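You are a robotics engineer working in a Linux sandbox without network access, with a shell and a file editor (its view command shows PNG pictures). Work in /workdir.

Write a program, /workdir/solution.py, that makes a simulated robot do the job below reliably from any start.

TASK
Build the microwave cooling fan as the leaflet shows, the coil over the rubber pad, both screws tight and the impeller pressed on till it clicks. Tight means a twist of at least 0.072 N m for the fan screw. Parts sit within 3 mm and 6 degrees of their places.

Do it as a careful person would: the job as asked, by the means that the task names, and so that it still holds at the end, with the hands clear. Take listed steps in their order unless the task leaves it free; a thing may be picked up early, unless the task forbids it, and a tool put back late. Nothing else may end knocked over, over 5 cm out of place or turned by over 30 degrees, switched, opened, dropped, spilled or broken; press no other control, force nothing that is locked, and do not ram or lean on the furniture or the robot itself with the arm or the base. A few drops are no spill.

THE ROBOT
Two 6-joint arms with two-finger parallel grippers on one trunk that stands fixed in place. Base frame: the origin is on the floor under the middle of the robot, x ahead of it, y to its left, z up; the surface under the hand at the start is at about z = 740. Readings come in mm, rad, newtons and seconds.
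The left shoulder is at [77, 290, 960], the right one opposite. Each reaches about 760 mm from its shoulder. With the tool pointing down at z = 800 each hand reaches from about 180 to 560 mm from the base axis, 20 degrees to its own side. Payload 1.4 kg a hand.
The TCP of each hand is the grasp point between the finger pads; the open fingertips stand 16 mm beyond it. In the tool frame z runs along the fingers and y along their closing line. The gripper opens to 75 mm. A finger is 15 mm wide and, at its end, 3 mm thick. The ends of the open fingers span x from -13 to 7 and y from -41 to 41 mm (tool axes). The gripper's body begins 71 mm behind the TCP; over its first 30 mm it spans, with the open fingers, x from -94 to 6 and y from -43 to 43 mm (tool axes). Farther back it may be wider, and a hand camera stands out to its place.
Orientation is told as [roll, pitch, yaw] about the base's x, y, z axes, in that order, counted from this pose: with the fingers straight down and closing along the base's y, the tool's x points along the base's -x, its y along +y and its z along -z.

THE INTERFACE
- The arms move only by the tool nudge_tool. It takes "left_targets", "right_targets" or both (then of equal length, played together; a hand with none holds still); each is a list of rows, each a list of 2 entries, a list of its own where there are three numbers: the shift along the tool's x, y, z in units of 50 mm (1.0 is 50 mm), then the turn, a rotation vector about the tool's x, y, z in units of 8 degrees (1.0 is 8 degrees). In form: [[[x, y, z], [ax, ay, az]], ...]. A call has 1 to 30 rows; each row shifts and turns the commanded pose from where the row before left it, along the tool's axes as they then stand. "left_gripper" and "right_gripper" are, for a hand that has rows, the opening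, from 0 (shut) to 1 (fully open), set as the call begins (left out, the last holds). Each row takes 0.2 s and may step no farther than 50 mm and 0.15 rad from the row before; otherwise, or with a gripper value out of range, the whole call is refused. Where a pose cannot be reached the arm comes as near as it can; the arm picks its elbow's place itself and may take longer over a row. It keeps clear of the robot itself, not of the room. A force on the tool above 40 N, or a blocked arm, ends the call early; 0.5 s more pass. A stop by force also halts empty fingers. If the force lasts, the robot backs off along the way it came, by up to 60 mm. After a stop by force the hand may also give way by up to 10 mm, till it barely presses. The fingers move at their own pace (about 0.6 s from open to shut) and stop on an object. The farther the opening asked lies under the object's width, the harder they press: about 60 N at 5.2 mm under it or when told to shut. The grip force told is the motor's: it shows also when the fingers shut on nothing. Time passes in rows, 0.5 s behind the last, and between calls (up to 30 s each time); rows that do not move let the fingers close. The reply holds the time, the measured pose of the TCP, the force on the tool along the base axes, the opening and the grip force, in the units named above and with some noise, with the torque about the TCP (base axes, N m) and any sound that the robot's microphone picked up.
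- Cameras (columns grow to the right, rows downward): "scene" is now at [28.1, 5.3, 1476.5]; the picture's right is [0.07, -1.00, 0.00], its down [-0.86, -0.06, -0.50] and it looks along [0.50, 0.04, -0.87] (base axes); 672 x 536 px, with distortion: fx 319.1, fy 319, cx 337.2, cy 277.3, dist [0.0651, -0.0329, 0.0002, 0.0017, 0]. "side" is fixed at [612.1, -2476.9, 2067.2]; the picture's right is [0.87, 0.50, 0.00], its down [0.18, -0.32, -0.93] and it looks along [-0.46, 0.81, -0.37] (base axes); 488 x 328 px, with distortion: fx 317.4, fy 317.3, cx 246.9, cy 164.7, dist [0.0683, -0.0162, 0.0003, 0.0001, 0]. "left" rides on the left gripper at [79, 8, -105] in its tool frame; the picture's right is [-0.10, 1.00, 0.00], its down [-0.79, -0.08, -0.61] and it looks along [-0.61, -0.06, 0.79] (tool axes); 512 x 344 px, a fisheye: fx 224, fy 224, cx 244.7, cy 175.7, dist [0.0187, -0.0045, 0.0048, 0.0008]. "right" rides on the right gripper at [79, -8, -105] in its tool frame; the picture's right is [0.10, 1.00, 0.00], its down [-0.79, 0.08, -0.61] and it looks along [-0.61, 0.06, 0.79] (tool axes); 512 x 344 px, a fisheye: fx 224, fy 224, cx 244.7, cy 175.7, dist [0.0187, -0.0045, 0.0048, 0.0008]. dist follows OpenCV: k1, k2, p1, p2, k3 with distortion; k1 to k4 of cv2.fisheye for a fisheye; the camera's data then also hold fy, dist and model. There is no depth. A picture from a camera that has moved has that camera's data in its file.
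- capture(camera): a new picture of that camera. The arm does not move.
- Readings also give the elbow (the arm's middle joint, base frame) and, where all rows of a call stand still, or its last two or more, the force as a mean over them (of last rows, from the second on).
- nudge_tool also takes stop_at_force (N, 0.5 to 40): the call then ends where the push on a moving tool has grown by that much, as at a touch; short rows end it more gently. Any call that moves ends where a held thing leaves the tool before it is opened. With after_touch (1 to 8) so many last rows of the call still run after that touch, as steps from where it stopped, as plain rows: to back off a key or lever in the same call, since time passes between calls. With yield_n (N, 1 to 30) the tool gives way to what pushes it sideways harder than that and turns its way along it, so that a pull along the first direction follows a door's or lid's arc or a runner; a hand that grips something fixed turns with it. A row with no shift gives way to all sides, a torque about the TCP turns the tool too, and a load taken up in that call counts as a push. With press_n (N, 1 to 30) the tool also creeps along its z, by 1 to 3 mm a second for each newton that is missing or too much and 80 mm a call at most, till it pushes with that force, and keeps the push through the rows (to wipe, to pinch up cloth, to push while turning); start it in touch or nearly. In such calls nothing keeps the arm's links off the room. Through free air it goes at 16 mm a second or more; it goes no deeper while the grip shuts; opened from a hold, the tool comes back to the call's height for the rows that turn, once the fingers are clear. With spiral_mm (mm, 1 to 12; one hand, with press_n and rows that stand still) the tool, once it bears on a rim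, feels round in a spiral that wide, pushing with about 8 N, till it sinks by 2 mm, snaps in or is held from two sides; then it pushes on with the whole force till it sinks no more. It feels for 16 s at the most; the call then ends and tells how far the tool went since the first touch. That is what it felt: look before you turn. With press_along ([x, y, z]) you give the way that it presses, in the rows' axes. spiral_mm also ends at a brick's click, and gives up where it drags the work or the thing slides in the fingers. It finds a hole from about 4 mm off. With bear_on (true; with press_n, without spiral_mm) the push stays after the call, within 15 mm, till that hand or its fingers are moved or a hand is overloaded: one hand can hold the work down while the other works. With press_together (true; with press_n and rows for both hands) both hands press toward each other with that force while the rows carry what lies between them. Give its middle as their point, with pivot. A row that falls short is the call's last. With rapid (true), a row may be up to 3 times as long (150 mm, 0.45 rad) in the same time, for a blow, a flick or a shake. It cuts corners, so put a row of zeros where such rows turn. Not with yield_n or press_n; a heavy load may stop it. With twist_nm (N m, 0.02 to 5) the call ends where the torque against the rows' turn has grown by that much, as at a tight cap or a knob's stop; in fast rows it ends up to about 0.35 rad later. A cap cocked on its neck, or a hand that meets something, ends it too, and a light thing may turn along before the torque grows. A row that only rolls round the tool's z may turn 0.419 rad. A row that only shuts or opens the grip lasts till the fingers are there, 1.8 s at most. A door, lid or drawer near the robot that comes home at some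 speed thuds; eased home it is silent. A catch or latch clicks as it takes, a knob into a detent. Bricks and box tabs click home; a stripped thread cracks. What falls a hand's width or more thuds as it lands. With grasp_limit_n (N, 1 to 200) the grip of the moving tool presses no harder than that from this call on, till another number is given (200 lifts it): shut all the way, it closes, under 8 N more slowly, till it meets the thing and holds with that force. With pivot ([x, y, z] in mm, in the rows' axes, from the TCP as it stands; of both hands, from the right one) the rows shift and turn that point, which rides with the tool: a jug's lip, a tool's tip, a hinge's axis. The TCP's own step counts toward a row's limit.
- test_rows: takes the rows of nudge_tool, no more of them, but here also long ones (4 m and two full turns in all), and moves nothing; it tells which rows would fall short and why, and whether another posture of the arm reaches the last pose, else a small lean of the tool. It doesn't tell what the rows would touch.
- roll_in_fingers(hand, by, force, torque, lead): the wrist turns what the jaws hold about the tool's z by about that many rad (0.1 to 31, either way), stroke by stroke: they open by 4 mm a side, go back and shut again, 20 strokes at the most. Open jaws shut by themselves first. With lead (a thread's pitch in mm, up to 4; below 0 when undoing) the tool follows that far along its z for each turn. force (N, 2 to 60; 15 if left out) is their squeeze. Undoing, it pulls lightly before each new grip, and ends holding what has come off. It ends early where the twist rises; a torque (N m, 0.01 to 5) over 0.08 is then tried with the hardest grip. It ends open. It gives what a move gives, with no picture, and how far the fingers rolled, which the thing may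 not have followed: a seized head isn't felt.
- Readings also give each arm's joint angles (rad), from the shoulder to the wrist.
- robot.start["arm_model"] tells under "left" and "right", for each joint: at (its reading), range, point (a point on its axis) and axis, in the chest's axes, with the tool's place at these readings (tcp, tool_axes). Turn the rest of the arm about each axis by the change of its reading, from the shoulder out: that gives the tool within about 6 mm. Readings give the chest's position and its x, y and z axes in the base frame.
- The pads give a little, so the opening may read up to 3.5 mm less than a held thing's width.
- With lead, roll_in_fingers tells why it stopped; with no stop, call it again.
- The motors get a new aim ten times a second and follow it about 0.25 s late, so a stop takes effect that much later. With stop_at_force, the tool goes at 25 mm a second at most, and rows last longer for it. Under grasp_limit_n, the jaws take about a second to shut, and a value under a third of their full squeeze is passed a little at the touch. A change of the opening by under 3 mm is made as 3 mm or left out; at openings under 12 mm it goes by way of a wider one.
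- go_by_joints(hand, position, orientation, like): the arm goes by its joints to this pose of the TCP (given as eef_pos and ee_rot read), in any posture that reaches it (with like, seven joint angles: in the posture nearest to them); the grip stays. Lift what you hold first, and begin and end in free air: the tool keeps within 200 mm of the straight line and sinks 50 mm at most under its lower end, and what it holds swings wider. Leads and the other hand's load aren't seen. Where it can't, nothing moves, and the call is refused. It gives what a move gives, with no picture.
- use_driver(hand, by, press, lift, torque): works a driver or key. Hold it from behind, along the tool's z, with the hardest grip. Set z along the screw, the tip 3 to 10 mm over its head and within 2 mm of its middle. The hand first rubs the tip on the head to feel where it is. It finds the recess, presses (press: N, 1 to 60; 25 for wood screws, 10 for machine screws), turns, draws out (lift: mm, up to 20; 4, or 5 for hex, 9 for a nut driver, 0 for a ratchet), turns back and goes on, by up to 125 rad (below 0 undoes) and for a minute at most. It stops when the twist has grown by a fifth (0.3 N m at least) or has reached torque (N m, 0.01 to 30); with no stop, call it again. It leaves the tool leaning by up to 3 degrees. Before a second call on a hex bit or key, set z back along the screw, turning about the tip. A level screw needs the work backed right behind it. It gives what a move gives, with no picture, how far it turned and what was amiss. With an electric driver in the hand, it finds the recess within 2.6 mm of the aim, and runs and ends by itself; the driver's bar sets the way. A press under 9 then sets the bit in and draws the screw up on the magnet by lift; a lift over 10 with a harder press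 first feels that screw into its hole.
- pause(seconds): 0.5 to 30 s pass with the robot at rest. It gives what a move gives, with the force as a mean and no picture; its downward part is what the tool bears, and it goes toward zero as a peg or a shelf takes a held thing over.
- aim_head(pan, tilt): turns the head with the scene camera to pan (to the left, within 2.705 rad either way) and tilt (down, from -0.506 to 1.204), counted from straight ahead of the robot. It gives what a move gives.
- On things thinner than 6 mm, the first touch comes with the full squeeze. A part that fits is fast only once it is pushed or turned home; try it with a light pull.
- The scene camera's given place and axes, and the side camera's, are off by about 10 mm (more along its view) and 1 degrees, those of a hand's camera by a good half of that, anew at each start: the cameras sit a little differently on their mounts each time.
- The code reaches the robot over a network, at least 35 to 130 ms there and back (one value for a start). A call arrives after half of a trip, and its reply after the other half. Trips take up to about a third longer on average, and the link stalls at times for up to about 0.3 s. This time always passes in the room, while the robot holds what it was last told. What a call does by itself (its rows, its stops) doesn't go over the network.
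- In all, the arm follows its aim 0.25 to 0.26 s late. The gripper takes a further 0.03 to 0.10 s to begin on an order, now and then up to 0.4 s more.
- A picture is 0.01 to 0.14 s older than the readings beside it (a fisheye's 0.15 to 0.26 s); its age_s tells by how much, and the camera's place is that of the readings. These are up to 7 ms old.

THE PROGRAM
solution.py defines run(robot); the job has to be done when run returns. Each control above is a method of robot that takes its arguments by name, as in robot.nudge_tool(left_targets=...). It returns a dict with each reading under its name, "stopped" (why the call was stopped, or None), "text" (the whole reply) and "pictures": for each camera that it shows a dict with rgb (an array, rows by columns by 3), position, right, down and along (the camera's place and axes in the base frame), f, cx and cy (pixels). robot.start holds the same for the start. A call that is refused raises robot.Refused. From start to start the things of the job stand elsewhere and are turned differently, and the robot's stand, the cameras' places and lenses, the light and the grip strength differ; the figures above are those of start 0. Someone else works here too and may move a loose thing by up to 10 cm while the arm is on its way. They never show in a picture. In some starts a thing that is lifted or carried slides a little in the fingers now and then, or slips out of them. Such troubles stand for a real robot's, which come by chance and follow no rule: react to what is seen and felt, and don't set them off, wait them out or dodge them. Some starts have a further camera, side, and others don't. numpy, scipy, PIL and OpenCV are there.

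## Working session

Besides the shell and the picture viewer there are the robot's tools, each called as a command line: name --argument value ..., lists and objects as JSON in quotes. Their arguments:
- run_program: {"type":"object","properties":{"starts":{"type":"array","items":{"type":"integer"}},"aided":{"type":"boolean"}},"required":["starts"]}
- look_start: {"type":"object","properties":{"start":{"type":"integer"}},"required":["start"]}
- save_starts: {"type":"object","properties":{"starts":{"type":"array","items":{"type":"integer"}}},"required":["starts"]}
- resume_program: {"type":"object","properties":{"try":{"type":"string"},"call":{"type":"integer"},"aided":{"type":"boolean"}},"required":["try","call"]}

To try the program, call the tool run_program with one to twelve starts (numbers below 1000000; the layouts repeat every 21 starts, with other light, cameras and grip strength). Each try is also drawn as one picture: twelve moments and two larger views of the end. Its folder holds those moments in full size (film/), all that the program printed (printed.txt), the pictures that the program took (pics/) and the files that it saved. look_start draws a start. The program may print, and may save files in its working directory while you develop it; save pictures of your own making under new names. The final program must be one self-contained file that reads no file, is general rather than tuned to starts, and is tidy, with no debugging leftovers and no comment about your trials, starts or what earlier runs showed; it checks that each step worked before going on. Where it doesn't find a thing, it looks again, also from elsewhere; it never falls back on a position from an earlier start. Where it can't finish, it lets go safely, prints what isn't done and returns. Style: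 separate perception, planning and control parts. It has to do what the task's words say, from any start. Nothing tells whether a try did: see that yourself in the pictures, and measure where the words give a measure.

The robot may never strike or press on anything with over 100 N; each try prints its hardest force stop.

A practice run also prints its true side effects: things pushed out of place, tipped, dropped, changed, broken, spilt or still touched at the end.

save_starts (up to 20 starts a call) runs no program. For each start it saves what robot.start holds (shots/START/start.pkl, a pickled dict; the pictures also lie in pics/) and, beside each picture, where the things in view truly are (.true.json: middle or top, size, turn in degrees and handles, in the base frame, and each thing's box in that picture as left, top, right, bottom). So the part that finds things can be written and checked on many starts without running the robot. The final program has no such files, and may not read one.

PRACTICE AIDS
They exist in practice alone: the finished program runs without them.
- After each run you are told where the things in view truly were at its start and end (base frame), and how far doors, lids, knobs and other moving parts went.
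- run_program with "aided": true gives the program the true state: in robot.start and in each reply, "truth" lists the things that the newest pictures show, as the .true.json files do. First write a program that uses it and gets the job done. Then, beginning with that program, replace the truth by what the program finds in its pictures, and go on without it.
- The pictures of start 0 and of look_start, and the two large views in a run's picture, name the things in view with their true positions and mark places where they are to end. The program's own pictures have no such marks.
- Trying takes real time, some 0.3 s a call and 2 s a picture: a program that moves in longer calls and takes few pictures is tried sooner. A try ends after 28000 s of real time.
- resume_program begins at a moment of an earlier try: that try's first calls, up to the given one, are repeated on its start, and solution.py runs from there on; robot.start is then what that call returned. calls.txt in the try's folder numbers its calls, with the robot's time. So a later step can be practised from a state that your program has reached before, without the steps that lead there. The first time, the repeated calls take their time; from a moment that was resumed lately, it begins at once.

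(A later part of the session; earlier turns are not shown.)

```bash
cd /workdir && cat src/00_head.py src/24_parts.py src/45_bench.py
```

```text
"""Builds the microwave cooling fan from the parts scattered on the bench.

Lengths are in mm and angles in rad. A pose is a 4x4 matrix.
"""
import itertools
from dataclasses import astuple, dataclass, field, replace
from functools import cached_property, lru_cache

import cv2
import numpy as np
from scipy.optimize import least_squares
from scipy.spatial import ConvexHull
from scipy.spatial.transform import Rotation

cv2.setNumThreads(1)

TABLE_Z = 740.0
SIDES = ("left", "right")
UP = np.array([0.0, 0.0, 1.0])
HEADINGS = np.arange(24) * np.pi / 12


class Failed(Exception):
    """A step did not work; the message says what was seen or felt."""


# ======================================================================
# Geometry
# ======================================================================

def pose(rotation=None, position=None):
    out = np.eye(4)
    if rotation is not None:
        out[:3, :3] = rotation
    if position is not None:
        out[:3, 3] = position
    return out


def shift(x, y, z):
    return pose(position=(x, y, z))


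def moved(frame, step):
    """The frame shifted by a step given in the axes of its parent."""
    return pose(position=step) @ frame


def inverse(frame):
    return np.linalg.inv(frame)


def apply(frame, points):
    """Points given in a frame, or in each of several frames, in the parent's axes."""
    points = np.asarray(points, float)
    origin = frame[..., None, :3, 3] if frame.ndim > 2 and points.ndim > 1 else frame[..., :3, 3]
    return points @ frame[..., :3, :3].swapaxes(-1, -2) + origin


def rotation(vector):
    return cv2.Rodrigues(np.asarray(vector, float))[0]


def rotation_vector(matrix):
    return Rotation.from_matrix(matrix).as_rotvec()


def from_twist(twist):
    return pose(rotation(twist[3:]), twist[:3])


def to_twist(frame):
    return np.r_[frame[:3, 3], rotation_vector(frame[:3, :3])]


def turn(axis, angle):
    """Poses turned about the x, y or z axis (0, 1, 2), one for each angle."""
    angle = np.asarray(angle, float)
    i, j = (axis + 1) % 3, (axis + 2) % 3
    out = np.tile(np.eye(4), angle.shape + (1, 1))
    out[..., i, i] = out[..., j, j] = np.cos(angle)
    out[..., j, i] = np.sin(angle)
    out[..., i, j] = -np.sin(angle)
    return out


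def planar(x, y, yaw=0.0, z=TABLE_Z):
    return shift(x, y, z) @ turn(2, yaw)


def heading(frame):
    return np.arctan2(frame[1, 0], frame[0, 0])


def lean(frame):
    return np.arccos(np.clip(frame[2, 2], -1, 1))


def unit(vectors):
    return vectors / np.maximum(norm(vectors)[..., None], 1e-12)


def norm(vectors):
    return np.linalg.norm(vectors, axis=-1)


def wrap(angle, period=2 * np.pi):
    return (angle + period / 2) % period - period / 2


def blend(start, end, share):
    turned = rotation_vector(start[:3, :3].T @ end[:3, :3])
    return pose(start[:3, :3] @ rotation(turned * share),
                start[:3, 3] + share * (end[:3, 3] - start[:3, 3]))


def along_ray(frame, eye, rise):
    """The frame moved along the line of sight from the eye, so that it rises by this much."""
    way = frame[:3, 3] - eye
    return moved(frame, way * rise / way[2])


def spread(shifts, turns, about=np.eye(4)):
    """The covariance of a twist, from standard deviations along and about the axes of a frame in the thing."""
    axes, point = about[:3, :3], about[:3, 3]
    carry = np.block([[axes, np.cross(point, axes.T).T], [np.zeros((3, 3)), axes]])
    return carry @ np.diag(np.r_[np.broadcast_to(shifts, 3), np.broadcast_to(turns, 3)] ** 2) @ carry.T


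def lattice(spacing, *extents):
    """All points of a grid that reaches this far either way along each axis."""
    axes = [np.arange(-(e // spacing), e // spacing + 1) * spacing for e in extents]
    return np.stack(np.meshgrid(*axes, indexing="ij"), -1).reshape(-1, len(extents)).astype(float)


TOOL_DOWN = pose(np.diag([-1.0, 1.0, -1.0]))


def tool_pose(position, yaw=0.0, pitch=0.0):
    """A tool pointing down. Yaw 0 has the camera on the -x side; a negative pitch lowers it."""
    return shift(*position) @ turn(2, yaw) @ turn(1, pitch) @ TOOL_DOWN



POST_X = 22.5
MOTOR_Y = -2.7
POST_TOP = 72.0
PLATE_TOP = 12.0
SHANK = 13.0
SCREW_HEAD = 4.6


def base_shape():
    shape = Shape(spacing=4.0).block(list(itertools.product((-69.2, 69.2), (-56.8, 56.8), (0, PLATE_TOP))))
    shape.rectangle((-69.2, 69.2), (-56.8, 56.8), PLATE_TOP, rounding=3)
    shape.rectangle((-35.3, 35.3), (-50.9, -38.6), PLATE_TOP)
    shape.box((-11.7, 11.7), (24.7, 40.0), (PLATE_TOP, 33.3))
    for x in (-POST_X, POST_X):
        shape.cylinder(x, MOTOR_Y, (PLATE_TOP, POST_TOP), 3.95, hole=1.9)
    return shape


def ring_shape(radius, hole):
    return Shape(1.5).cylinder(0, 0, (0.5, 9.75), radius, hole)


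def bridge_shape(hole):
    shape = Shape().block(list(itertools.product((-29.5, 29.5), (-9, 9), (0, 8))))
    for z in (0, 8):
        shape.rectangle((-30.5, 30.5), (-9, 9), z, rounding=5.2)
        for quarter, (x, y) in enumerate(((1, 1), (-1, 1), (-1, -1), (1, -1))):
            shape.circle(25.3 * x, 3.8 * y, z, 5.2, arc=(quarter * np.pi / 2, (quarter + 1) * np.pi / 2))
    return shape.circle(-POST_X, 0, 8, hole).circle(POST_X, 0, 8, hole)


def rotor_shape():
    shape = Shape().circle(0, 0, 81.5, 2.2)
    for zs, radius in (((0, 13), 3), ((13, 21), 6.3), ((21, 41), 13.4), ((41, 48.5), 6.25), ((48.5, 80.6), 3.05)):
        shape.cylinder(0, 0, zs, radius)
    return shape


def stator_shape():
    shape = Shape(2.5).box((-29.5, 29.5), (-20.5, 18.3), (0, 20), rounding=1).circle(0, 0, 20, 14.6)
    for side in (-1, 1):
        shape.circle(side * POST_X, 0, 20, 4.4)
        shape.box(sorted((side * 19.2, side * 29.5)), (18.3, 42.3), (2, 18))
        shape.box(sorted((side * 16.8, side * 19.2)), (19.3, 48.8), (-4.8, 24.8))
        shape.line((side * 6.3, 25, 24.3), (side * 6.3, 42, 24.3))
    return shape.block(list(itertools.product((-16.8, 16.8), (21.3, 46.8), (-3, 24))))


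def screw_shape():
    return Shape(1.2).cylinder(0, 0, (0, SHANK), 2.2).cylinder(0, 0, (SHANK, SHANK + SCREW_HEAD), 4.3)


def impeller_shape():
    shape = Shape(3.0).cylinder(0, 0, (0, 26), 11.3)
    radii, angles, heights = np.array([(11.3, -0.61, 3.3), (29.4, -0.51, 3.3), (48.1, -0.40, 3.3), (52.2, -0.16, 6.6),
                                       (52.2, 0.21, 11.8), (48.4, 0.45, 15.1), (29.4, 0.40, 15.1), (11.3, 0.35, 15.1)]).T
    for blade in np.arange(5) * 0.4 * np.pi:
        outline = np.c_[radii * np.cos(angles + blade), radii * np.sin(angles + blade), heights]
        shape.line(*outline).block(np.vstack([outline - 1.5 * UP, outline - 2.0 * UP]))
    return shape


@dataclass(frozen=True)
class Grip:
    """Where the pads meet a part. The closing line is its x or y axis (0, 1), or any way across a round part.

    To merely bring the part nearer, the line may be askew by the swivel: the part turns as the fingers shut.
    """

    point: tuple
    width: float
    axis: int = None
    cost: float = 0.0
    swivel: float = 0.0


@dataclass(frozen=True)
class Colour:
    """Ranges of brightness, redness and blueness, counted from the bare table's."""

    brightness: tuple = (-9, 9)
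    redness: tuple = (-9, 9)
    blueness: tuple = (-9, 9)


BARE = Colour((-0.45, 0.3), (-0.05, 0.06), (-0.07, 0.055))
STEEL = Colour((-0.5, 9), (-0.18, 0), (0.12, 0.32))
IRON = Colour((-1.4, 0), (-0.18, 0.02), (0.08, 0.35))
GREY = Colour((-1.6, 9), (-0.16, 0.04), (0.04, 0.3))
CREAM = Colour((0.1, 9), (-0.16, 0), (0.05, 0.19))
BLACK = Colour((-9, -0.95), (-0.2, 0.15), (-0.1, 0.4))
BLUE = Colour(blueness=(0.33, 9))
RED = Colour(redness=(0.33, 9), blueness=(-0.15, 9))
WOOD = Colour((-0.8, 0.4), (0.08, 0.3), (-0.45, -0.1))
YELLOW = Colour(blueness=(-9, -0.3))


@dataclass(frozen=True)
class Patch:
    """A part's colour as seen from above, at which height it shows, and over which range of the part's y."""

    colour: Colour
    height: float
    ys: tuple = (-99, 99)


@dataclass(eq=False)
class Part:
    """A kind of part. Its origin is the middle of its underside, where it meets its guide."""

    name: str
    shape: Shape
    patches: tuple
    grips: tuple = ()
    period: float = 0.0
    mass: float = 0.01
    soft: bool = False
    rest: np.ndarray = field(default_factory=lambda: np.eye(4))

    @property
    def keyed(self):
        """Whether it has to be turned the right way to fit."""
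        return self.period >= np.pi


BRIDGE_GRIPS = (Grip((0, 0, 4), 18, axis=1, swivel=0.6), Grip((0, 0, 4), 61, axis=0, cost=0.5))
RING_GRIPS = (Grip((0, 0, 5), 14),)

BASE = Part("base", base_shape(), (Patch(STEEL, PLATE_TOP),), period=2 * np.pi)
GROMMET = Part("grommet", ring_shape(8.9, 4.4), (Patch(BLACK, 6),), (Grip((0, 0, 5), 18),), soft=True)
SPACER = Part("spacer", ring_shape(6.8, 4.55), (Patch(YELLOW, 6),), RING_GRIPS)
COLLAR = Part("collar", ring_shape(6.9, 3.5), (Patch(RED, 6),), RING_GRIPS)
FLAT_BRIDGE = Part("flat bridge", bridge_shape(4.5).circle(0, 0, 8, 5.6).circle(0, 0, 8, 3.4), (Patch(STEEL, 7),),
                   BRIDGE_GRIPS, np.pi, 0.03)
BLUE_BRIDGE = Part("blue bridge", bridge_shape(2.9).cylinder(0, 0, (8, 12), 7.8, hole=3.2), (Patch(BLUE, 7),),
                   BRIDGE_GRIPS, np.pi, 0.03)
ROTOR = Part("rotor", rotor_shape(), (Patch(GREY, 28), Patch(GREY, 37)), (Grip((0, 0, 60), 6),), mass=0.08)
STATOR = Part("stator", stator_shape(), (Patch(IRON, 20, (-21, 18)), Patch(YELLOW, 27, (23, 45))),
              (Grip((0, 7, 11), 59, axis=0), Grip((0, 13.2, 11), 67.3, axis=1, cost=2.0)), 2 * np.pi, 0.3,
              rest=shift(0, 0, 2.8) @ turn(0, 0.135))
SCREW = Part("screw", screw_shape(), (Patch(GREY, 4),), (Grip((0, 0, 15.3), 8.6, swivel=1.5),),
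             rest=shift(0, 0, 3.6) @ turn(1, 1.38) @ shift(0, 0, -9))
IMPELLER = Part("impeller", impeller_shape(), (Patch(CREAM, 10),), (Grip((0, 0, 23), 22.6),), 0.4 * np.pi, 0.03)


@dataclass(frozen=True)
class Slot:
    """A part's place: what guides it in, its x on the base, its height where it meets the guide and when home."""

    part: Part
    guide: Part
    x: float
    entry: float
    seat: float

    @property
    def frame(self):
        return shift(self.x, MOTOR_Y, self.seat)


def on_both_posts(part, guide, entry, seat):
    return [Slot(part, guide, x, entry, seat) for x in (-POST_X, POST_X)]


SHAFT_TOP = 98.5
BRIDGE_TOP = 76.0
LEAFLET = [
    *on_both_posts(GROMMET, BASE, POST_TOP, 12),
    Slot(FLAT_BRIDGE, BASE, 0, POST_TOP, 22),
    *on_both_posts(SPACER, BASE, POST_TOP, 30),
    Slot(ROTOR, FLAT_BRIDGE, 0, 30, 17),
    Slot(STATOR, BASE, 0, POST_TOP, 39),
    *on_both_posts(SPACER, BASE, POST_TOP, 58),
    Slot(BLUE_BRIDGE, ROTOR, 0, SHAFT_TOP, 68),
    *on_both_posts(SCREW, BLUE_BRIDGE, BRIDGE_TOP, POST_TOP),
    Slot(COLLAR, ROTOR, 0, SHAFT_TOP, 80),
    Slot(IMPELLER, ROTOR, 0, SHAFT_TOP, 90),
]


@dataclass(eq=False)
class Thing:
    """One part, where it is thought to be."""

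    part: Part
    frame: np.ndarray

    @property
    def middle(self):
        return apply(self.frame, self.part.shape.ball[0])

    @property
    def radius(self):
        return self.part.shape.ball[1]

    @property
    def upright(self):
        """A frame in the thing, at its middle, with the axes of the room."""
        return pose(self.frame[:3, :3].T, self.part.shape.ball[0])

    def swung(self, angles):
        """Twists of the thing about the vertical through its middle."""
        return self.upright @ turn(2, angles) @ inverse(self.upright)

# ======================================================================
# Perception: what stands where
# ======================================================================

class Bench:
    """What is known of the bench: the base with what is built on it, the loose parts and all else."""

    SEARCH_ORDER = (STATOR, IMPELLER, BLUE_BRIDGE, ROTOR, FLAT_BRIDGE, COLLAR, SPACER, GROMMET, SCREW)
    LANDMARKS = (BLUE_BRIDGE, FLAT_BRIDGE, COLLAR, SPACER, GROMMET)
    LEAST_SCORE = 0.1

    def __init__(self):
        self.base = None
        self.built = []
        self.loose = []
        self.vacated = []
        self.clutter = np.zeros(BENCH.size, np.float32)
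        self.bare = np.zeros(BENCH.size, bool)

    @property
    def assembly(self):
        return [self.base] + [Thing(thing.part, self.base.frame @ thing.frame) for thing in self.built]

    @property
    def things(self):
        return self.assembly + self.loose

    @property
    def top(self):
        """How high the assembly stands over the table."""
        return max(apply(thing.frame, thing.part.shape.points)[:, 2].max() for thing in self.assembly) - TABLE_Z

    def relief(self, without=None, lenient=False):
        """What the hands must clear. Lenient: whatever unknown lies close round the thing left out is taken as low."""
        clutter = self.clutter.copy()
        if lenient:
            clutter[(norm(BENCH.centres() - without.middle[:2]) < without.radius + 25) & (clutter < TABLE_Z + 100)] = 0
        return Relief([thing for thing in self.things if thing is not without], clutter, without)

    def entry(self, slot):
        """Where a part's origin meets its guide as that truly stands, in the base's frame."""
        point = apply(slot.frame, (slot.entry - slot.seat) * UP)
        for thing, its_slot in zip(self.built, LEAFLET):
            if thing.part is slot.guide:
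                return apply(thing.frame @ inverse(its_slot.frame), point)
        return point

    def missing(self, part):
        """How many parts of this kind are neither built in nor known on the bench."""
        return sum(slot.part is part for slot in LEAFLET) - sum(thing.part is part for thing in self.things)

    def sight(self, picture, thing, held=None):
        """A thing in a picture, with the hand and whatever else may hide it."""
        camera = picture.camera
        screens = [(Hand.shape(round(picture.opening)), picture.tool)]
        way = thing.middle - camera[:3, 3]
        for other in self.things + [held] * (held is not None):
            offset = other.middle - camera[:3, 3]
            aside = norm(offset - way * np.clip(offset @ way / (way @ way), 0, 1))
            if aside < thing.radius + other.radius and (other.part is not thing.part or norm(offset - way) > 8):
                screens.append((other.part.shape, other.frame))
        return Sight(picture, thing.part.shape, camera, screens)

    def best_sights(self, pictures, thing, count):
        """The sights that show most of a thing, and from nearest."""
        distances = [norm(picture.camera[:3, 3] - thing.middle) for picture in pictures]
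        sights = [(self.sight(picture, thing), d) for picture, d in zip(pictures, distances) if d < 560]
        shown = np.array([len(sight.edges(thing.frame)[0]) for sight, _ in sights])
        merits = shown / np.array([d for _, d in sights]) ** 2
        return [sights[i][0] for i in np.argsort(-merits)[:count] if shown[i] > max(0.5 * shown.max(), 12)]

    def find_base(self, pictures):
        """Finds the base in pictures of arms that are not calibrated yet, and calibrates them by it."""
        half_turn = np.arange(0, np.pi, 0.1)
        rough = search(BASE, BASE.rest, pictures, [p.clear for p in pictures], BENCH, 1, half_turn[::3])[0][1]
        self.base, near, fits = Thing(BASE, rough), Chart.around(rough[:3, 3], 145), []
        for sight in self.best_sights(pictures, self.base, 9):
            frame = search(BASE, BASE.rest, [sight.picture], [sight.picture.clear], near, 1, half_turn)[0][1]
            way = unit(frame[:3, 3] - sight.camera[:3, 3])
            steps = np.vstack([lattice(2.5, 8, 8, 0) + depth * way for depth in (-20, 0, 20)])
            fit = max((locate([sight], frame @ turn(2, flip), steps, spread(10, 0.06), turn(2, [-0.05, 0, 0.05]),
                              (6, 5, 4, 3, 2, 2, 1.5, 1.5)) for flip in (0, np.pi)), key=lambda fit: fit.quality)
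            if fit.quality > 0.6:
                fits.append((sight, fit))
        if not fits:
            raise Failed("the fan's base is not to be seen")
        best = max(fits, key=lambda pair: pair[1].quality * np.sqrt(pair[1].count))[1].frame
        self.base.frame = planar(*best[:2, 3], heading(best))
        calibrate([Sighting(sight.picture, self.base, inverse(sight.camera) @ fit.frame, fit.covariance)
                   for sight, fit in fits if abs(wrap(heading(fit.frame) - heading(best))) < 0.5])

    def refine(self, pictures, reach):
        """Calibrates the arms by the base and by the small flat parts, each sought this far from its place."""
        sightings = []
        for sight in self.best_sights(pictures, self.base, 20):
            fit = locate([sight], self.base.frame, lattice(2, reach, reach, 0), spread(8, 0.04), reaches=(5, 4, 3, 2, 1.5, 1.5))
            if fit.quality > 0.58:
                sightings.append(Sighting(sight.picture, self.base, inverse(sight.camera) @ fit.frame, 1.5 * fit.covariance))
        for thing in [thing for thing in self.loose if thing.part in self.LANDMARKS]:
            for sight in self.best_sights(pictures, thing, 7):
                fit = locate([sight], thing.frame, lattice(1.5, 5, 5, 0), spread((4, 4, 0.1), (1e-3, 1e-3, 0.05)))
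                way = inverse(fit.frame) @ sight.camera[:, 3]
                covariance = spread(0.003 * norm(way), 1.0)
                covariance[:3, :3] += 0.01 * np.outer(way[:3], way[:3])
                if fit.quality > 0.5:
                    sightings.append(Sighting(sight.picture, thing, inverse(sight.camera) @ fit.frame, covariance))
        if sightings:
            calibrate(sightings)

    def find(self, part, pictures, chart=BENCH, rests=None, ignored=()):
        """Adds those of the missing parts of a kind that the pictures show."""
        masks = [picture.beside([*self.things, *ignored]) for picture in pictures]
        rated = []
        for rest in rests or [part.rest]:
            for score, frame in search(part, rest, pictures, masks, chart, self.missing(part) + 5):
                thing = Thing(part, frame)
                sights = self.best_sights(pictures, thing, 4) if score > self.LEAST_SCORE else []
                if sights:
                    quality = self.settle(thing, sights)
                    rated.append((0.5 * score + quality, thing))
                    DBG.append((part.name,score,quality,thing)) #DBG
        for merit, thing in sorted(rated, key=lambda pair: -pair[0]):
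            if merit > 0.58 and self.missing(part) and all(norm(thing.middle - other.middle) > 9 for other in self.things):
                self.loose.append(thing)

    @staticmethod
    def settle(thing, sights):
        """Fits a thing that lies on the table to its sights. Returns how well they show it, each by itself."""
        if thing.part is SCREW:
            shines = sorted(locate_screw([sight], thing, 5)[1] for sight in sights)
            thing.frame = locate_screw(sights, thing, 6)[0]
            return 0.38 + 0.02 * min(shines[-2:][0] + 5, 0)
        tilt, swing = 0.12 if thing.part is STATOR else 1e-3, 4 / thing.radius * (thing.part.period > 0)
        turns = thing.swung(np.unique(np.array([-0.7, 0, 0.7]) * swing))
        doubt = spread((3, 3, 0.5 + 30 * tilt), (tilt, tilt, swing + 1e-3), thing.upright)
        steps = lattice(2, 8, 8, 4) + 2 * UP if thing.part is STATOR else lattice(1.5, 5, 5, 0)
        thing.frame = locate(sights, thing.frame, steps, doubt, turns, (4, 3, 3, 2, 2, 1.5)).frame
        return np.mean([fit_pose([sight], thing.frame, spread(1.5, 1e-3), (3, 2, 1.5)).quality for sight in sights])

    def survey(self, pictures):
        """Finds the missing parts, and maps what else stands about."""
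        for part in self.SEARCH_ORDER:
            if self.missing(part):
                self.find(part, pictures)
        self.clutter, self.bare = map_clutter(pictures, self.things)

    def remove(self, thing):
        """Notes that a loose thing is no longer where it was."""
        self.loose.remove(thing)
        self.vacated.append(Thing(thing.part, thing.frame))
        self.bare |= norm(BENCH.centres() - thing.middle[:2]) < thing.radius + 6

    def resight(self, thing, picture, reach):
        """A loose thing's pose by a close picture, sought this far from where it was; or None if it is not there."""
        sight, large = self.sight(picture, thing), thing.radius > 20
        if thing.part is SCREW:
            frame, shine = locate_screw([sight], thing, reach, HEADINGS if reach > 5 else np.arange(-2, 3) * 0.15)
            seen('resight screw', sight, Fit(frame,0,shine/60,0), thing.frame) #DBG
            return frame if shine > 9 else None
        tilt = 0.05 if thing.part is STATOR else 0.012 if large else 1e-3
        swing = 0.1 * (thing.part.period > 0)
        doubt = spread((4, 4, 3 if large else 0.5), (tilt, tilt, swing + 1e-3), thing.upright)
        turns = thing.swung(np.unique(swing * lattice(0.5, reach / 8 + 0.5)))
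        fit = locate([sight], thing.frame, lattice(1 + (reach > 12), reach, reach, 0), doubt, turns)
        seen('resight '+thing.part.name, sight, fit, thing.frame, 'colour %.2f'%colour_shown(sight, Thing(thing.part, fit.frame))) #DBG
        alike = thing.part is FLAT_BRIDGE or colour_shown(sight, Thing(thing.part, fit.frame)) > 0.2
        return fit.frame if fit.quality > 0.45 and alike else None

    def follow(self, thing, picture, reaches=(4,)):
        """Betters a loose thing's pose, seeking it ever farther. Returns whether it is there."""
        for reach in reaches:
            frame = self.resight(thing, picture, reach)
            if frame is not None:
                thing.frame = frame
                return True
        return False

    def sight_base(self, picture, held=None):
        """The base's pose as this picture shows it, with the arm's error at that posture; or None."""
        sight = self.sight(picture, self.base, held)
        fit = locate([sight], self.base.frame, lattice(1.5, 6, 6, 0), spread(4, 0.02), reaches=(5, 4, 3, 2, 2, 1.5, 1.5))
        seen('base', sight, fit, self.base.frame) #DBG
        if fit.quality < 0.55 or fit.count < 40:
            return None
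        self.base.frame = planar(*fit.frame[:2, 3], heading(fit.frame))
        return fit.frame

    def sight_built(self, picture, base, thing, held=None):
        """Follows a built part within its play. Returns the fit and how much of the part's colour shows."""
        frame = base @ thing.frame
        sight = self.sight(picture, Thing(thing.part, frame), held)
        play = spread(0.1, (0.012, 0.012, 1e-3)) if thing.part is ROTOR else spread((0.3, 0.3, 0.3), (1e-3, 1e-3, 0.02))
        leans = [from_twist(np.r_[0, 0, 0, step, 0]) for step in lattice(0.015, 0.031, 0.031)] if thing.part is ROTOR else [np.eye(4)]
        fit = locate([sight], frame, np.zeros((1, 3)), play, leans)
        colour = colour_shown(sight, Thing(thing.part, fit.frame))
        seen('built '+thing.part.name, sight, fit, frame, 'colour %.2f'%colour) #DBG
        if fit.quality > 0.5:
            thing.frame = inverse(base) @ fit.frame
        return fit, colour

    def sight_screw(self, picture, base, screw):
        """Follows a screw down its hole."""
        frame = base @ screw.frame
        sight = self.sight(picture, Thing(SCREW, frame))
        heights = np.arange(BRIDGE_TOP - 14.5, BRIDGE_TOP - 4, 0.5) - screw.frame[2, 3]
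        fit = locate([sight], frame, heights[:, None] * base[:3, 2], spread((0.3, 0.3, 1.0), 1e-3))
        seen('screw', sight, fit, frame, (inverse(base)@fit.frame)[:3,3]) #DBG
        if fit.quality > 0.4:
            screw.frame = moved(screw.frame, ((inverse(base) @ fit.frame) - screw.frame)[2, 3] * UP)
        return fit.quality


def colour_shown(sight, thing):
    """How much of a thing's visible skin has one of its colours."""
    picture, shape = sight.picture, thing.part.shape
    points = shape.skin[::1 + len(shape.skin) // 1500]
    points = points[~shape.hides(apply(inverse(thing.frame), sight.camera[:3, 3]), points, -1.1)]
    pixels = picture.project(apply(inverse(sight.camera) @ thing.frame, points))
    columns, rows = np.rint(pixels[picture.inside(pixels)]).astype(int).T
    shares = np.maximum.reduce([picture.share(patch.colour) for patch in thing.part.patches])[rows, columns]
    clear = picture.clear[rows, columns]
    return (shares * clear / 255).sum() / (clear.sum() + 5)


@dataclass(eq=False)
class Load:
    """A part in a hand, with its pose in the tool's frame."""

    part: Part
    grip: Grip
    in_hand: np.ndarray

    def __post_init__(self):
        """The pads centre the part and square it up."""
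        axes, closing = self.in_hand[:3, :3], np.array([0.0, 1.0, 0.0])
        across = unit(closing - axes[1, 2] * axes[:, 2]) if self.grip.axis is None else axes[:, self.grip.axis]
        point = apply(self.in_hand, self.grip.point)
        squaring = rotation(np.cross(across * np.sign(across[1]), closing))
        self.in_hand = pose(squaring, point * (1, 0, 1)) @ shift(*-point) @ self.in_hand

    @property
    def least_opening(self):
        """An opening under which the pads cannot be holding the part."""
        return max(1.8, 0.7 * self.grip.width - 4)

    def at(self, tool):
        return Thing(self.part, tool @ self.in_hand)

    @property
    def points(self):
        skin = self.part.shape.skin
        return apply(self.in_hand, skin[::1 + len(skin) // 400])

    def resight(self, picture):
        """Follows the part where it has slid or swung between the pads."""
        sight = Sight(picture, self.part.shape, picture.arm.calibration.mount, [(Hand.shape(round(picture.opening, 1)), np.eye(4))])
        down = unit(-picture.tool[2, :3] * (1, 0, 1))
        axes = self.in_hand[:3, :3].T @ np.c_[np.cross((0, 1, 0), down), (0, 1, 0), down]
        swing = 0.008 if self.part.grips[0].axis is None and self.part.shape.ball[1] < 11 and lean(self.part.rest) < 1 else 0.04
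        doubt = spread((0.4, 0.2, 1.2), (0.008, swing, 0.008), pose(axes, self.grip.point))
        swings = pose(axes, self.grip.point) @ turn(1, np.arange(-2, 3) * 1.7 * swing) @ inverse(pose(axes, self.grip.point))
        fit = fit_pose([sight], self.in_hand, doubt, (3, 2, 2, 1.5, 1.5))
        slid = locate([sight], self.in_hand, np.arange(-2, 9)[:, None] * down, doubt, swings)
        best = slid if slid.quality > fit.quality + (0.2 if self.part is SCREW else 0.05) else fit
        seen('held '+self.part.name, sight, best, self.in_hand, 'slid' if best is slid else '', best.frame[:3,3]) #DBG
        self.in_hand = best.frame

    def settle_screw(self, picture):
        """Finds how a screw has swung and skewed as the pads took its head. The bare table must lie behind it."""
        tool, head = picture.tool, shift(*self.grip.point)
        across = unit(np.cross((0, 1, 0), self.in_hand[:3, 2]))
        axes = head @ pose(self.in_hand[:3, :3].T @ np.c_[across, np.cross(self.in_hand[:3, 2], across), self.in_hand[:3, 2]])
        leans, slides = lattice(0.05, 0.31, 0.41), lattice(0.4, 1.3, 0.5, 2.1)
        frames = [tool @ self.in_hand @ axes @ from_twist(np.r_[0, 0, 0, lean, 0]) @ inverse(axes) for lean in leans]
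        penalties = (norm(leans / (0.15, 0.1)) ** 2)[:, None] + norm(slides / (0.8, 0.4, 1.2)) ** 2
        sight = Sight(picture, SCREW.shape, picture.camera)
        frame, shine = locate_steel([sight], frames, slides @ (tool @ self.in_hand @ axes)[:3, :3].T, 0.3 * penalties)
        seen('settled screw', sight, Fit(frame,0,shine/60,0), tool @ self.in_hand, 'lean', rotation_vector((inverse(tool@self.in_hand@axes)@frame@axes)[:3,:3])) #DBG
        self.in_hand = inverse(tool) @ frame
```

```bash
cd /workdir && cat src/60_arm.py
```

```text
# ======================================================================
# Control: the arm
# ======================================================================

class Slack:
    """Learns how far each joint's command has to lead the joint: friction, sag and the load's weight."""

    STIFFNESS = np.array([80.0, 80.0, 80.0, 10.0, 10.0, 10.0])
    NOISE = np.array([2.5, 4.0, 5.0, 4.0, 2.0, 2.0]) * 1e-3

    def __init__(self, kinematics):
        self.kinematics = kinematics
        self.state = np.r_[0, -4, -2, 0, 0, 0, 10, 27, 18, 22, 20, 19, 0] * 1e-3
        self.covariance = np.diag(np.r_[1.5, 4, 4, 3, 2, 2, 1.5, 3, 3, 3, 2, 2, 0] ** 2 * 1e-6)

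    def _terms(self, q, sense):
        weight = 9.81e-3 * self.kinematics.jacobian(q)[2] / self.STIFFNESS
        friction = np.ones(6)
        friction[1] += 0.06 * (self.kinematics.gravity_torques(q)[1] - 8)
        return np.c_[np.eye(6), np.diag(sense * friction), weight]

    def lead(self, q, sense=0.0):
        return self._terms(q, sense) @ self.state

    def friction(self, q):
        return self.lead(q, np.ones(6)) - self.lead(q)

    def learn(self, q, sense, lead):
        terms = self._terms(q, sense)[sense != 0]
        if len(terms):
            self.covariance[:6, :6] += np.diag((0.15 * self.NOISE) ** 2)
            spread = terms @ self.covariance @ terms.T + np.diag(self.NOISE[sense != 0] ** 2)
            bound = 2.5 * np.sqrt(np.diag(spread))
            gain = self.covariance @ terms.T @ np.linalg.inv(spread)
            self.state = self.state + gain @ np.clip(lead[sense != 0] - terms @ self.state, -bound, bound)
            self.covariance = self.covariance - gain @ terms @ self.covariance

    def carry(self, mass):
        self.state[12] = mass
        self.covariance[12] = self.covariance[:, 12] = 0
        self.covariance[12, 12] = (0.3 * mass) ** 2


class Arm:
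    """Moves one hand along paths of true poses."""

    ROW_MM, ROW_RAD, MOST_ROWS = 50.0, np.radians(8), 30
    LONGEST_MM, LONGEST_RAD = 48.0, 0.145
    SMALLEST_MOVE = 0.002
    TRIM_NOISE = np.array([0, 0, 0, 4.0, 1.8, 3.0]) * 1e-3
    LASH = np.array([1.5, 0.01, 0.01, 0.5, 0.8, 0.7]) * 1e-3
    WIND_UP = np.array([0.15, 0.05, 0.06, 0.06, 0.08, 0.07])

    def __init__(self, robot, side):
        self.robot, self.side = robot, side
        self.kinematics = Kinematics(side, robot.start)
        self.slack = Slack(self.kinematics)
        self.trim_lead, self.trims = np.array([0, 0, 0, 2.5, -1.3, -5.0]) * 1e-3, np.zeros(6)
        self.in_step = False
        self.heard = ""
        self.load = None
        self.aim = self._pose_in(robot.start)
        self.motors, self.sense = self.kinematics.solve(self.aim), np.zeros(6)
        self._read(robot.start)
        view = robot.start["pictures"][side]
        axes = Rotation.from_matrix(np.array([view["right"], view["down"], view["along"]]).T).as_matrix()
        self.calibration = Calibration(self.kinematics, inverse(self.aim) @ pose(axes, view["position"]))

    @property
    def tool(self):
        return self.calibration.tool(self.joints)

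    def _pose_in(self, reply):
        axes = Rotation.from_euler("xyz", reply[self.side + "_ee_rot"]).as_matrix()
        return pose(axes, reply[self.side + "_eef_pos"]) @ TOOL_DOWN

    def _read(self, reply):
        self.reply = reply
        self.opening = reply[self.side + "_gripper_width"]
        self.squeeze = reply[self.side + "_gripper_force"]
        angles = self.kinematics.own_angles(np.array(reply[self.side + "_joint angles"])[Kinematics.REAL_JOINTS])
        motors = self.kinematics.refine(angles, self._pose_in(reply))
        self.sense = np.clip(self.sense + (motors - self.motors) / self.LASH, -1, 1)
        self.motors = motors
        strain = np.clip(self.kinematics.solve(self.aim) - motors, -0.08, 0.08)
        self.joints = motors - self.LASH * self.sense - self.WIND_UP * strain

    def photograph(self):
        return Picture(self.robot.capture(camera=self.side)["pictures"][self.side], self)

    def rows(self, aims, stretch):
        rows = []
        for aim in aims:
            twist = to_twist(inverse(self.aim) @ aim)
            count = int(max(norm(twist[:3]) / self.LONGEST_MM, norm(twist[3:]) / self.LONGEST_RAD) / stretch) + 1
            for stop in [blend(self.aim, aim, (i + 1) / count) for i in range(count)]:
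                twist = to_twist(inverse(self.aim) @ stop)
                rows.append([(twist[:3] / self.ROW_MM).tolist(), (twist[3:] / self.ROW_RAD).tolist()])
                self.aim = stop
        return rows

    def command(self, joint_rows, opening=None, **options):
        """Sends joint commands, one for each row."""
        rows = self.rows(self.kinematics.forward(np.array(joint_rows)), 3 if options.get("rapid") else 1)
        if opening is not None:
            options[self.side + "_gripper"] = float(np.clip(opening / Hand.FULL_OPENING, 0, 1))
        for first in range(0, len(rows), self.MOST_ROWS):
            reply = self.robot.nudge_tool(**{self.side + "_targets": rows[first:first + self.MOST_ROWS]}, **options)
            self.heard += reply["text"]
            if reply["stopped"] or "out of reach" in reply["text"]:
                self.aim, self.in_step = self._pose_in(reply), False
                self._read(reply)
                raise Failed(f"the {self.side} arm was stopped: {reply['stopped'] or 'out of reach'}")
            self._read(reply)
            if self.load and self.opening < self.load.least_opening:
                raise Failed(f"the {self.load.part.name} has slipped from the fingers")

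    def resynchronise(self):
        """Gives an absolute command, so that the commanded pose is known. The hand must be in free air."""
        if not self.in_step:
            aim = self.kinematics.forward(self.joints)
            angles = Rotation.from_matrix((aim @ TOOL_DOWN)[:3, :3]).as_euler("xyz")
            reply = self.robot.go_by_joints(hand=self.side, position=aim[:3, 3].tolist(), orientation=angles.tolist())
            self.aim, self.in_step = aim, True
            self._read(reply)

    def _timed(self, path, speed):
        """Joint positions along a path, one for each row, slower toward both its ends."""
        tools = self.kinematics.forward(path)
        turns = norm(rotation_vector(tools[:-1, :3, :3].swapaxes(1, 2) @ tools[1:, :3, :3]))
        along = np.r_[0, np.cumsum(np.maximum(norm(np.diff(tools[:, :3, 3], axis=0)), 330 * turns))]
        marks = np.linspace(0, along[-1], 200)
        speeds = np.minimum(speed, np.minimum(45 + 3.5 * marks, 18 + 4 * marks[::-1]))
        times = np.r_[0, np.cumsum(np.diff(marks) / speeds[1:])]
        stops = np.interp(np.linspace(0, times[-1], 2 + int(times[-1] / 0.2))[1:], times, marks)
        return np.stack([np.interp(stops, along, angles) for angles in path.T], -1)

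    def follow(self, path, speed=225.0, press=0.0, free=True, wait=0, **options):
        """Follows a path of joint angles, leading each joint by its friction.

        The hand first waits for some rows, and at the end the shoulder pushes on downward by press (mm).
        """
        reached, sense, travelled = self.joints, np.zeros(6), np.zeros(6)
        commands = []
        for q in self._timed(np.vstack([reached, path]), speed):
            way = np.where(np.abs(q - reached) > self.SMALLEST_MOVE, np.sign(q - reached), sense)
            step = np.where(way * (q - reached) > 0, q - reached, 0)
            reached, travelled, sense = reached + step, np.where(way == sense, travelled, 0) + step, way
            commands.append(reached + self.slack.lead(q, sense))
        first = np.sign(np.round((commands[0] - self.joints - self.slack.lead(self.joints)) / 0.01))
        start = [self.joints + self.slack.lead(self.joints, share * first) for share in [0.0] * wait + [0.7]]
        end = [commands[-1], commands[-1], reached + self.slack.lead(reached)]
        if press:
            end = [commands[-1], commands[-1] + self._lowering(press / 2)] + [self._pressing(reached, press)] * 2
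        self.command(start + commands + end, **options)
        if free and not press and self.kinematics.bend(reached) > 0.45:
            self.slack.learn(reached, sense * (np.abs(travelled) > 0.012), commands[-1] - self.joints)

    def line_to(self, goal, start=None):
        start = self.tool if start is None else start
        path = straight(self.calibration, start, goal)
        if path is None:
            ends, margins = self.calibration.joints(np.array([start, goal]))
            if margins[1] < 0.005:
                raise Failed(f"the {self.side} arm does not reach there")
            return joint_line(*ends)
        return path

    def glide(self, *goals, speed=120.0, **options):
        """Goes in straight lines through these poses."""
        self.follow(np.vstack([self.line_to(goal, start) for start, goal in zip((None, *goals), goals)]), speed, **options)

    def land(self, *goals, speed=80.0, tolerance=3.5):
        """Glides, and comes anew from a little higher while it ends too far off."""
        for _ in range(3):
            self.glide(*goals, speed=speed)
            error = apply(self.tool, Hand.PAD) - apply(goals[-1], Hand.PAD)
            say('     land', now(), error) #DBG
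            if norm(error) < tolerance:
                return
            self.rise(10 - min(error[2], 5))
            goals, tolerance = [moved(goals[-1], -0.5 * np.clip(error, -4, 4))], tolerance + 1.5

    def sweep(self, path, opening, press=0.0):
        """Sets the fingers, then turns the wrist quickly along a path. The shoulder may press down meanwhile.

        Returns the twist (N m) that the wrist exerts beyond its friction at the end.
        """
        stops = np.vstack([self.joints, path[(len(path) - 1) % 2::2]])
        senses = np.clip(np.diff(stops, axis=0) * (0, 0, 0, 1, 1, 1) / self.SMALLEST_MOVE, -1, 1) + SHOULDER * bool(press)
        rows = [q + self.slack.lead(q, sense) + self._lowering(press) for q, sense in zip(stops[1:], senses)]
        start = np.r_[path[0, :3], self.joints[3:]]
        self.command([start + self.slack.lead(start)] * 3 + rows + rows[-1:], opening, rapid=True)
        way = stops[-1] - stops[-2]
        return (Slack.STIFFNESS * (stops[-1] - self.joints) * way)[3:].sum() / abs(way[5])

    def grip(self, opening, **options):
        """Shuts or opens the fingers, the arm's command staying as it is."""
        self.command([self.kinematics.solve(self.aim)], opening, **options)

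    def take(self, load):
        self.load = load
        self.slack.carry(load.part.mass)

    def release(self, opening):
        self.load = None
        self.slack.carry(0.0)
        self.grip(min(opening, Hand.FULL_OPENING), grasp_limit_n=200)

    def rise(self, height, speed=120.0):
        """Goes straight up, or by the shoulder where that is out of reach."""
        path = straight(self.calibration, self.tool, raised(self.calibration, self.tool, height))
        self.follow(joint_line(self.joints, self.joints - self._lowering(height)) if path is None else path, speed, free=False)

    def _lowering(self, depth):
        """The turn of the shoulder that lowers the hand by this much."""
        return SHOULDER * depth / -self.kinematics.jacobian(self.joints)[2, 1]

    def _yielding(self, q, force):
        """How far the joints give under a force that the fingertips exert."""
        return self.kinematics.jacobian(q, apply(self.kinematics.forward(q), Hand.PAD))[:3].T @ force * 1e-3 / Slack.STIFFNESS

    def _pressing(self, q, depth):
        """The command that presses down by the shoulder while friction keeps the other joints still."""
        lowering = self._lowering(depth)
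        braced = self._yielding(q, -UP)
        bound = 0.6 * self.slack.friction(q)
        return q + self.slack.lead(q, SHOULDER) + lowering + np.clip(braced * lowering[1] / braced[1], -bound, bound) * (1 - SHOULDER)

    def _lowered_to(self, point, height):
        """The joint angles at which the shoulder alone has brought a point of the hand to this height."""
        q = self.joints
        for _ in range(3):
            place = apply(self.calibration.tool(q), point)
            q = q + SHOULDER * (height - place[2]) / self.kinematics.jacobian(q, place)[2, 1]
        return q

    def hover_for(self, goal, gap):
        """The pose from which the shoulder alone lowers the hand to the goal."""
        q, _ = self.calibration.joints(goal)
        return self.calibration.tool(q + SHOULDER * gap / self.kinematics.jacobian(q)[2, 1])

    def trim(self, goal, point, tolerance, span=0.0, tries=3, level=False):
        """Corrects with the wrist where a point of the hand will come down, or where it is if it stays level.

        The span (mm) weighs the hand's turn. Returns how far (mm) it still misses.
        """
        target = apply(goal, point)
        weights = np.array([1, 1, 0, 9, 9, span])
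        for attempt in range(tries + 1):
            q = self.joints if level else self._lowered_to(point, target[2])
            tool = self.calibration.tool(q)
            error = weights * np.r_[target - apply(tool, point), rotation_vector(goal[:3, :3] @ tool[:3, :3].T)]
            miss = norm(error[[0, 1, 5]])
            if miss < tolerance * (1 + 0.25 * attempt) or attempt == tries:
                return miss
            effects = self.kinematics.jacobian(q, target)
            effects = weights[:, None] * (effects - (not level) * np.outer(effects[:, 1], effects[2] / effects[2, 1]))
            steps = [np.linalg.solve(e.T @ e + np.diag([1, 1, 1, 1, 1, 60.0]), e.T @ error)
                     for e in (effects * np.r_[0, 0, 0, used] for used in itertools.product((0, 1), repeat=3))]
            self._step_wrist(min(steps[1:], key=lambda step: norm(error - effects @ step) ** 2 + 60 * step[5] ** 2
                                 + (norm(effects.T) ** 2) @ (self.TRIM_NOISE * (step != 0)) ** 2))

    def _step_wrist(self, step):
        """Lands wrist joints finely: each backs off, and then comes to its goal from the same side as ever."""
        q, used = self.joints, 1.0 * (step != 0)
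        back = q + step - 0.018 * used + self.slack.lead(q, -used)
        stroke = q + step + self.slack.lead(q, used) + self.trim_lead * used
        self.command([back] * (2 if np.abs(step).max() < 0.03 else 3) + [stroke] * 3 + [q + step + self.slack.lead(q)])
        say('     wrist', now(), self.side, (step*1e3).round()[3:], 'short', ((q+step-self.joints)*used*1e3).round(1)[3:], 'lead', ((self.trim_lead+self.slack.lead(q,used))*1e3).round()[3:]) #DBG
        self.trims += used
        self.trim_lead += used * np.clip(q + step - self.joints, -0.012, 0.012) / np.clip(self.trims + 0.5, 1, 4)

    def dip(self, point, height, press):
        """Lowers a point of the hand to this height by the shoulder alone, and presses on by some mm."""
        q, end = self.joints, self._pressing(self._lowered_to(point, height), press)
        start = q + self.slack.lead(q, SHOULDER)
        self.command([start + share * (end - start) for share in (0.15, 0.45, 0.75, 1, 1)])

    def rub(self, strength=3.0):
        """Keeps pressing while it pushes sideways all round, ever harder, till the part finds its guide."""
        pressing = self.kinematics.solve(self.aim)
        angles, forces = np.arange(14) * 1.87, np.linspace(1.2, strength, 14)
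        self.command([pressing + self._yielding(self.joints, force * np.array([np.cos(a), np.sin(a), 0])) * (1, 0, 1, 1, 1, 6)
                      for a, force in zip(angles, forces)] + [pressing])

    def push(self, force, rows=5):
        """Presses straight down with this force (N)."""
        q, start = self.joints, self.kinematics.solve(self.aim)
        yielding = self._yielding(q, -force * UP)
        end = q + self.slack.lead(q, np.clip(yielding / self.slack.friction(q), -1, 1) * (SHOULDER + 0.5 * (1 - SHOULDER))) + yielding
        self.command(np.linspace(start, end, rows + 1)[1:])

    def ease(self, rows=2):
        """Takes the strain off the arm where it is."""
        self.command(np.linspace(self.kinematics.solve(self.aim), self.joints + self.slack.lead(self.joints), rows + 1)[1:])
```

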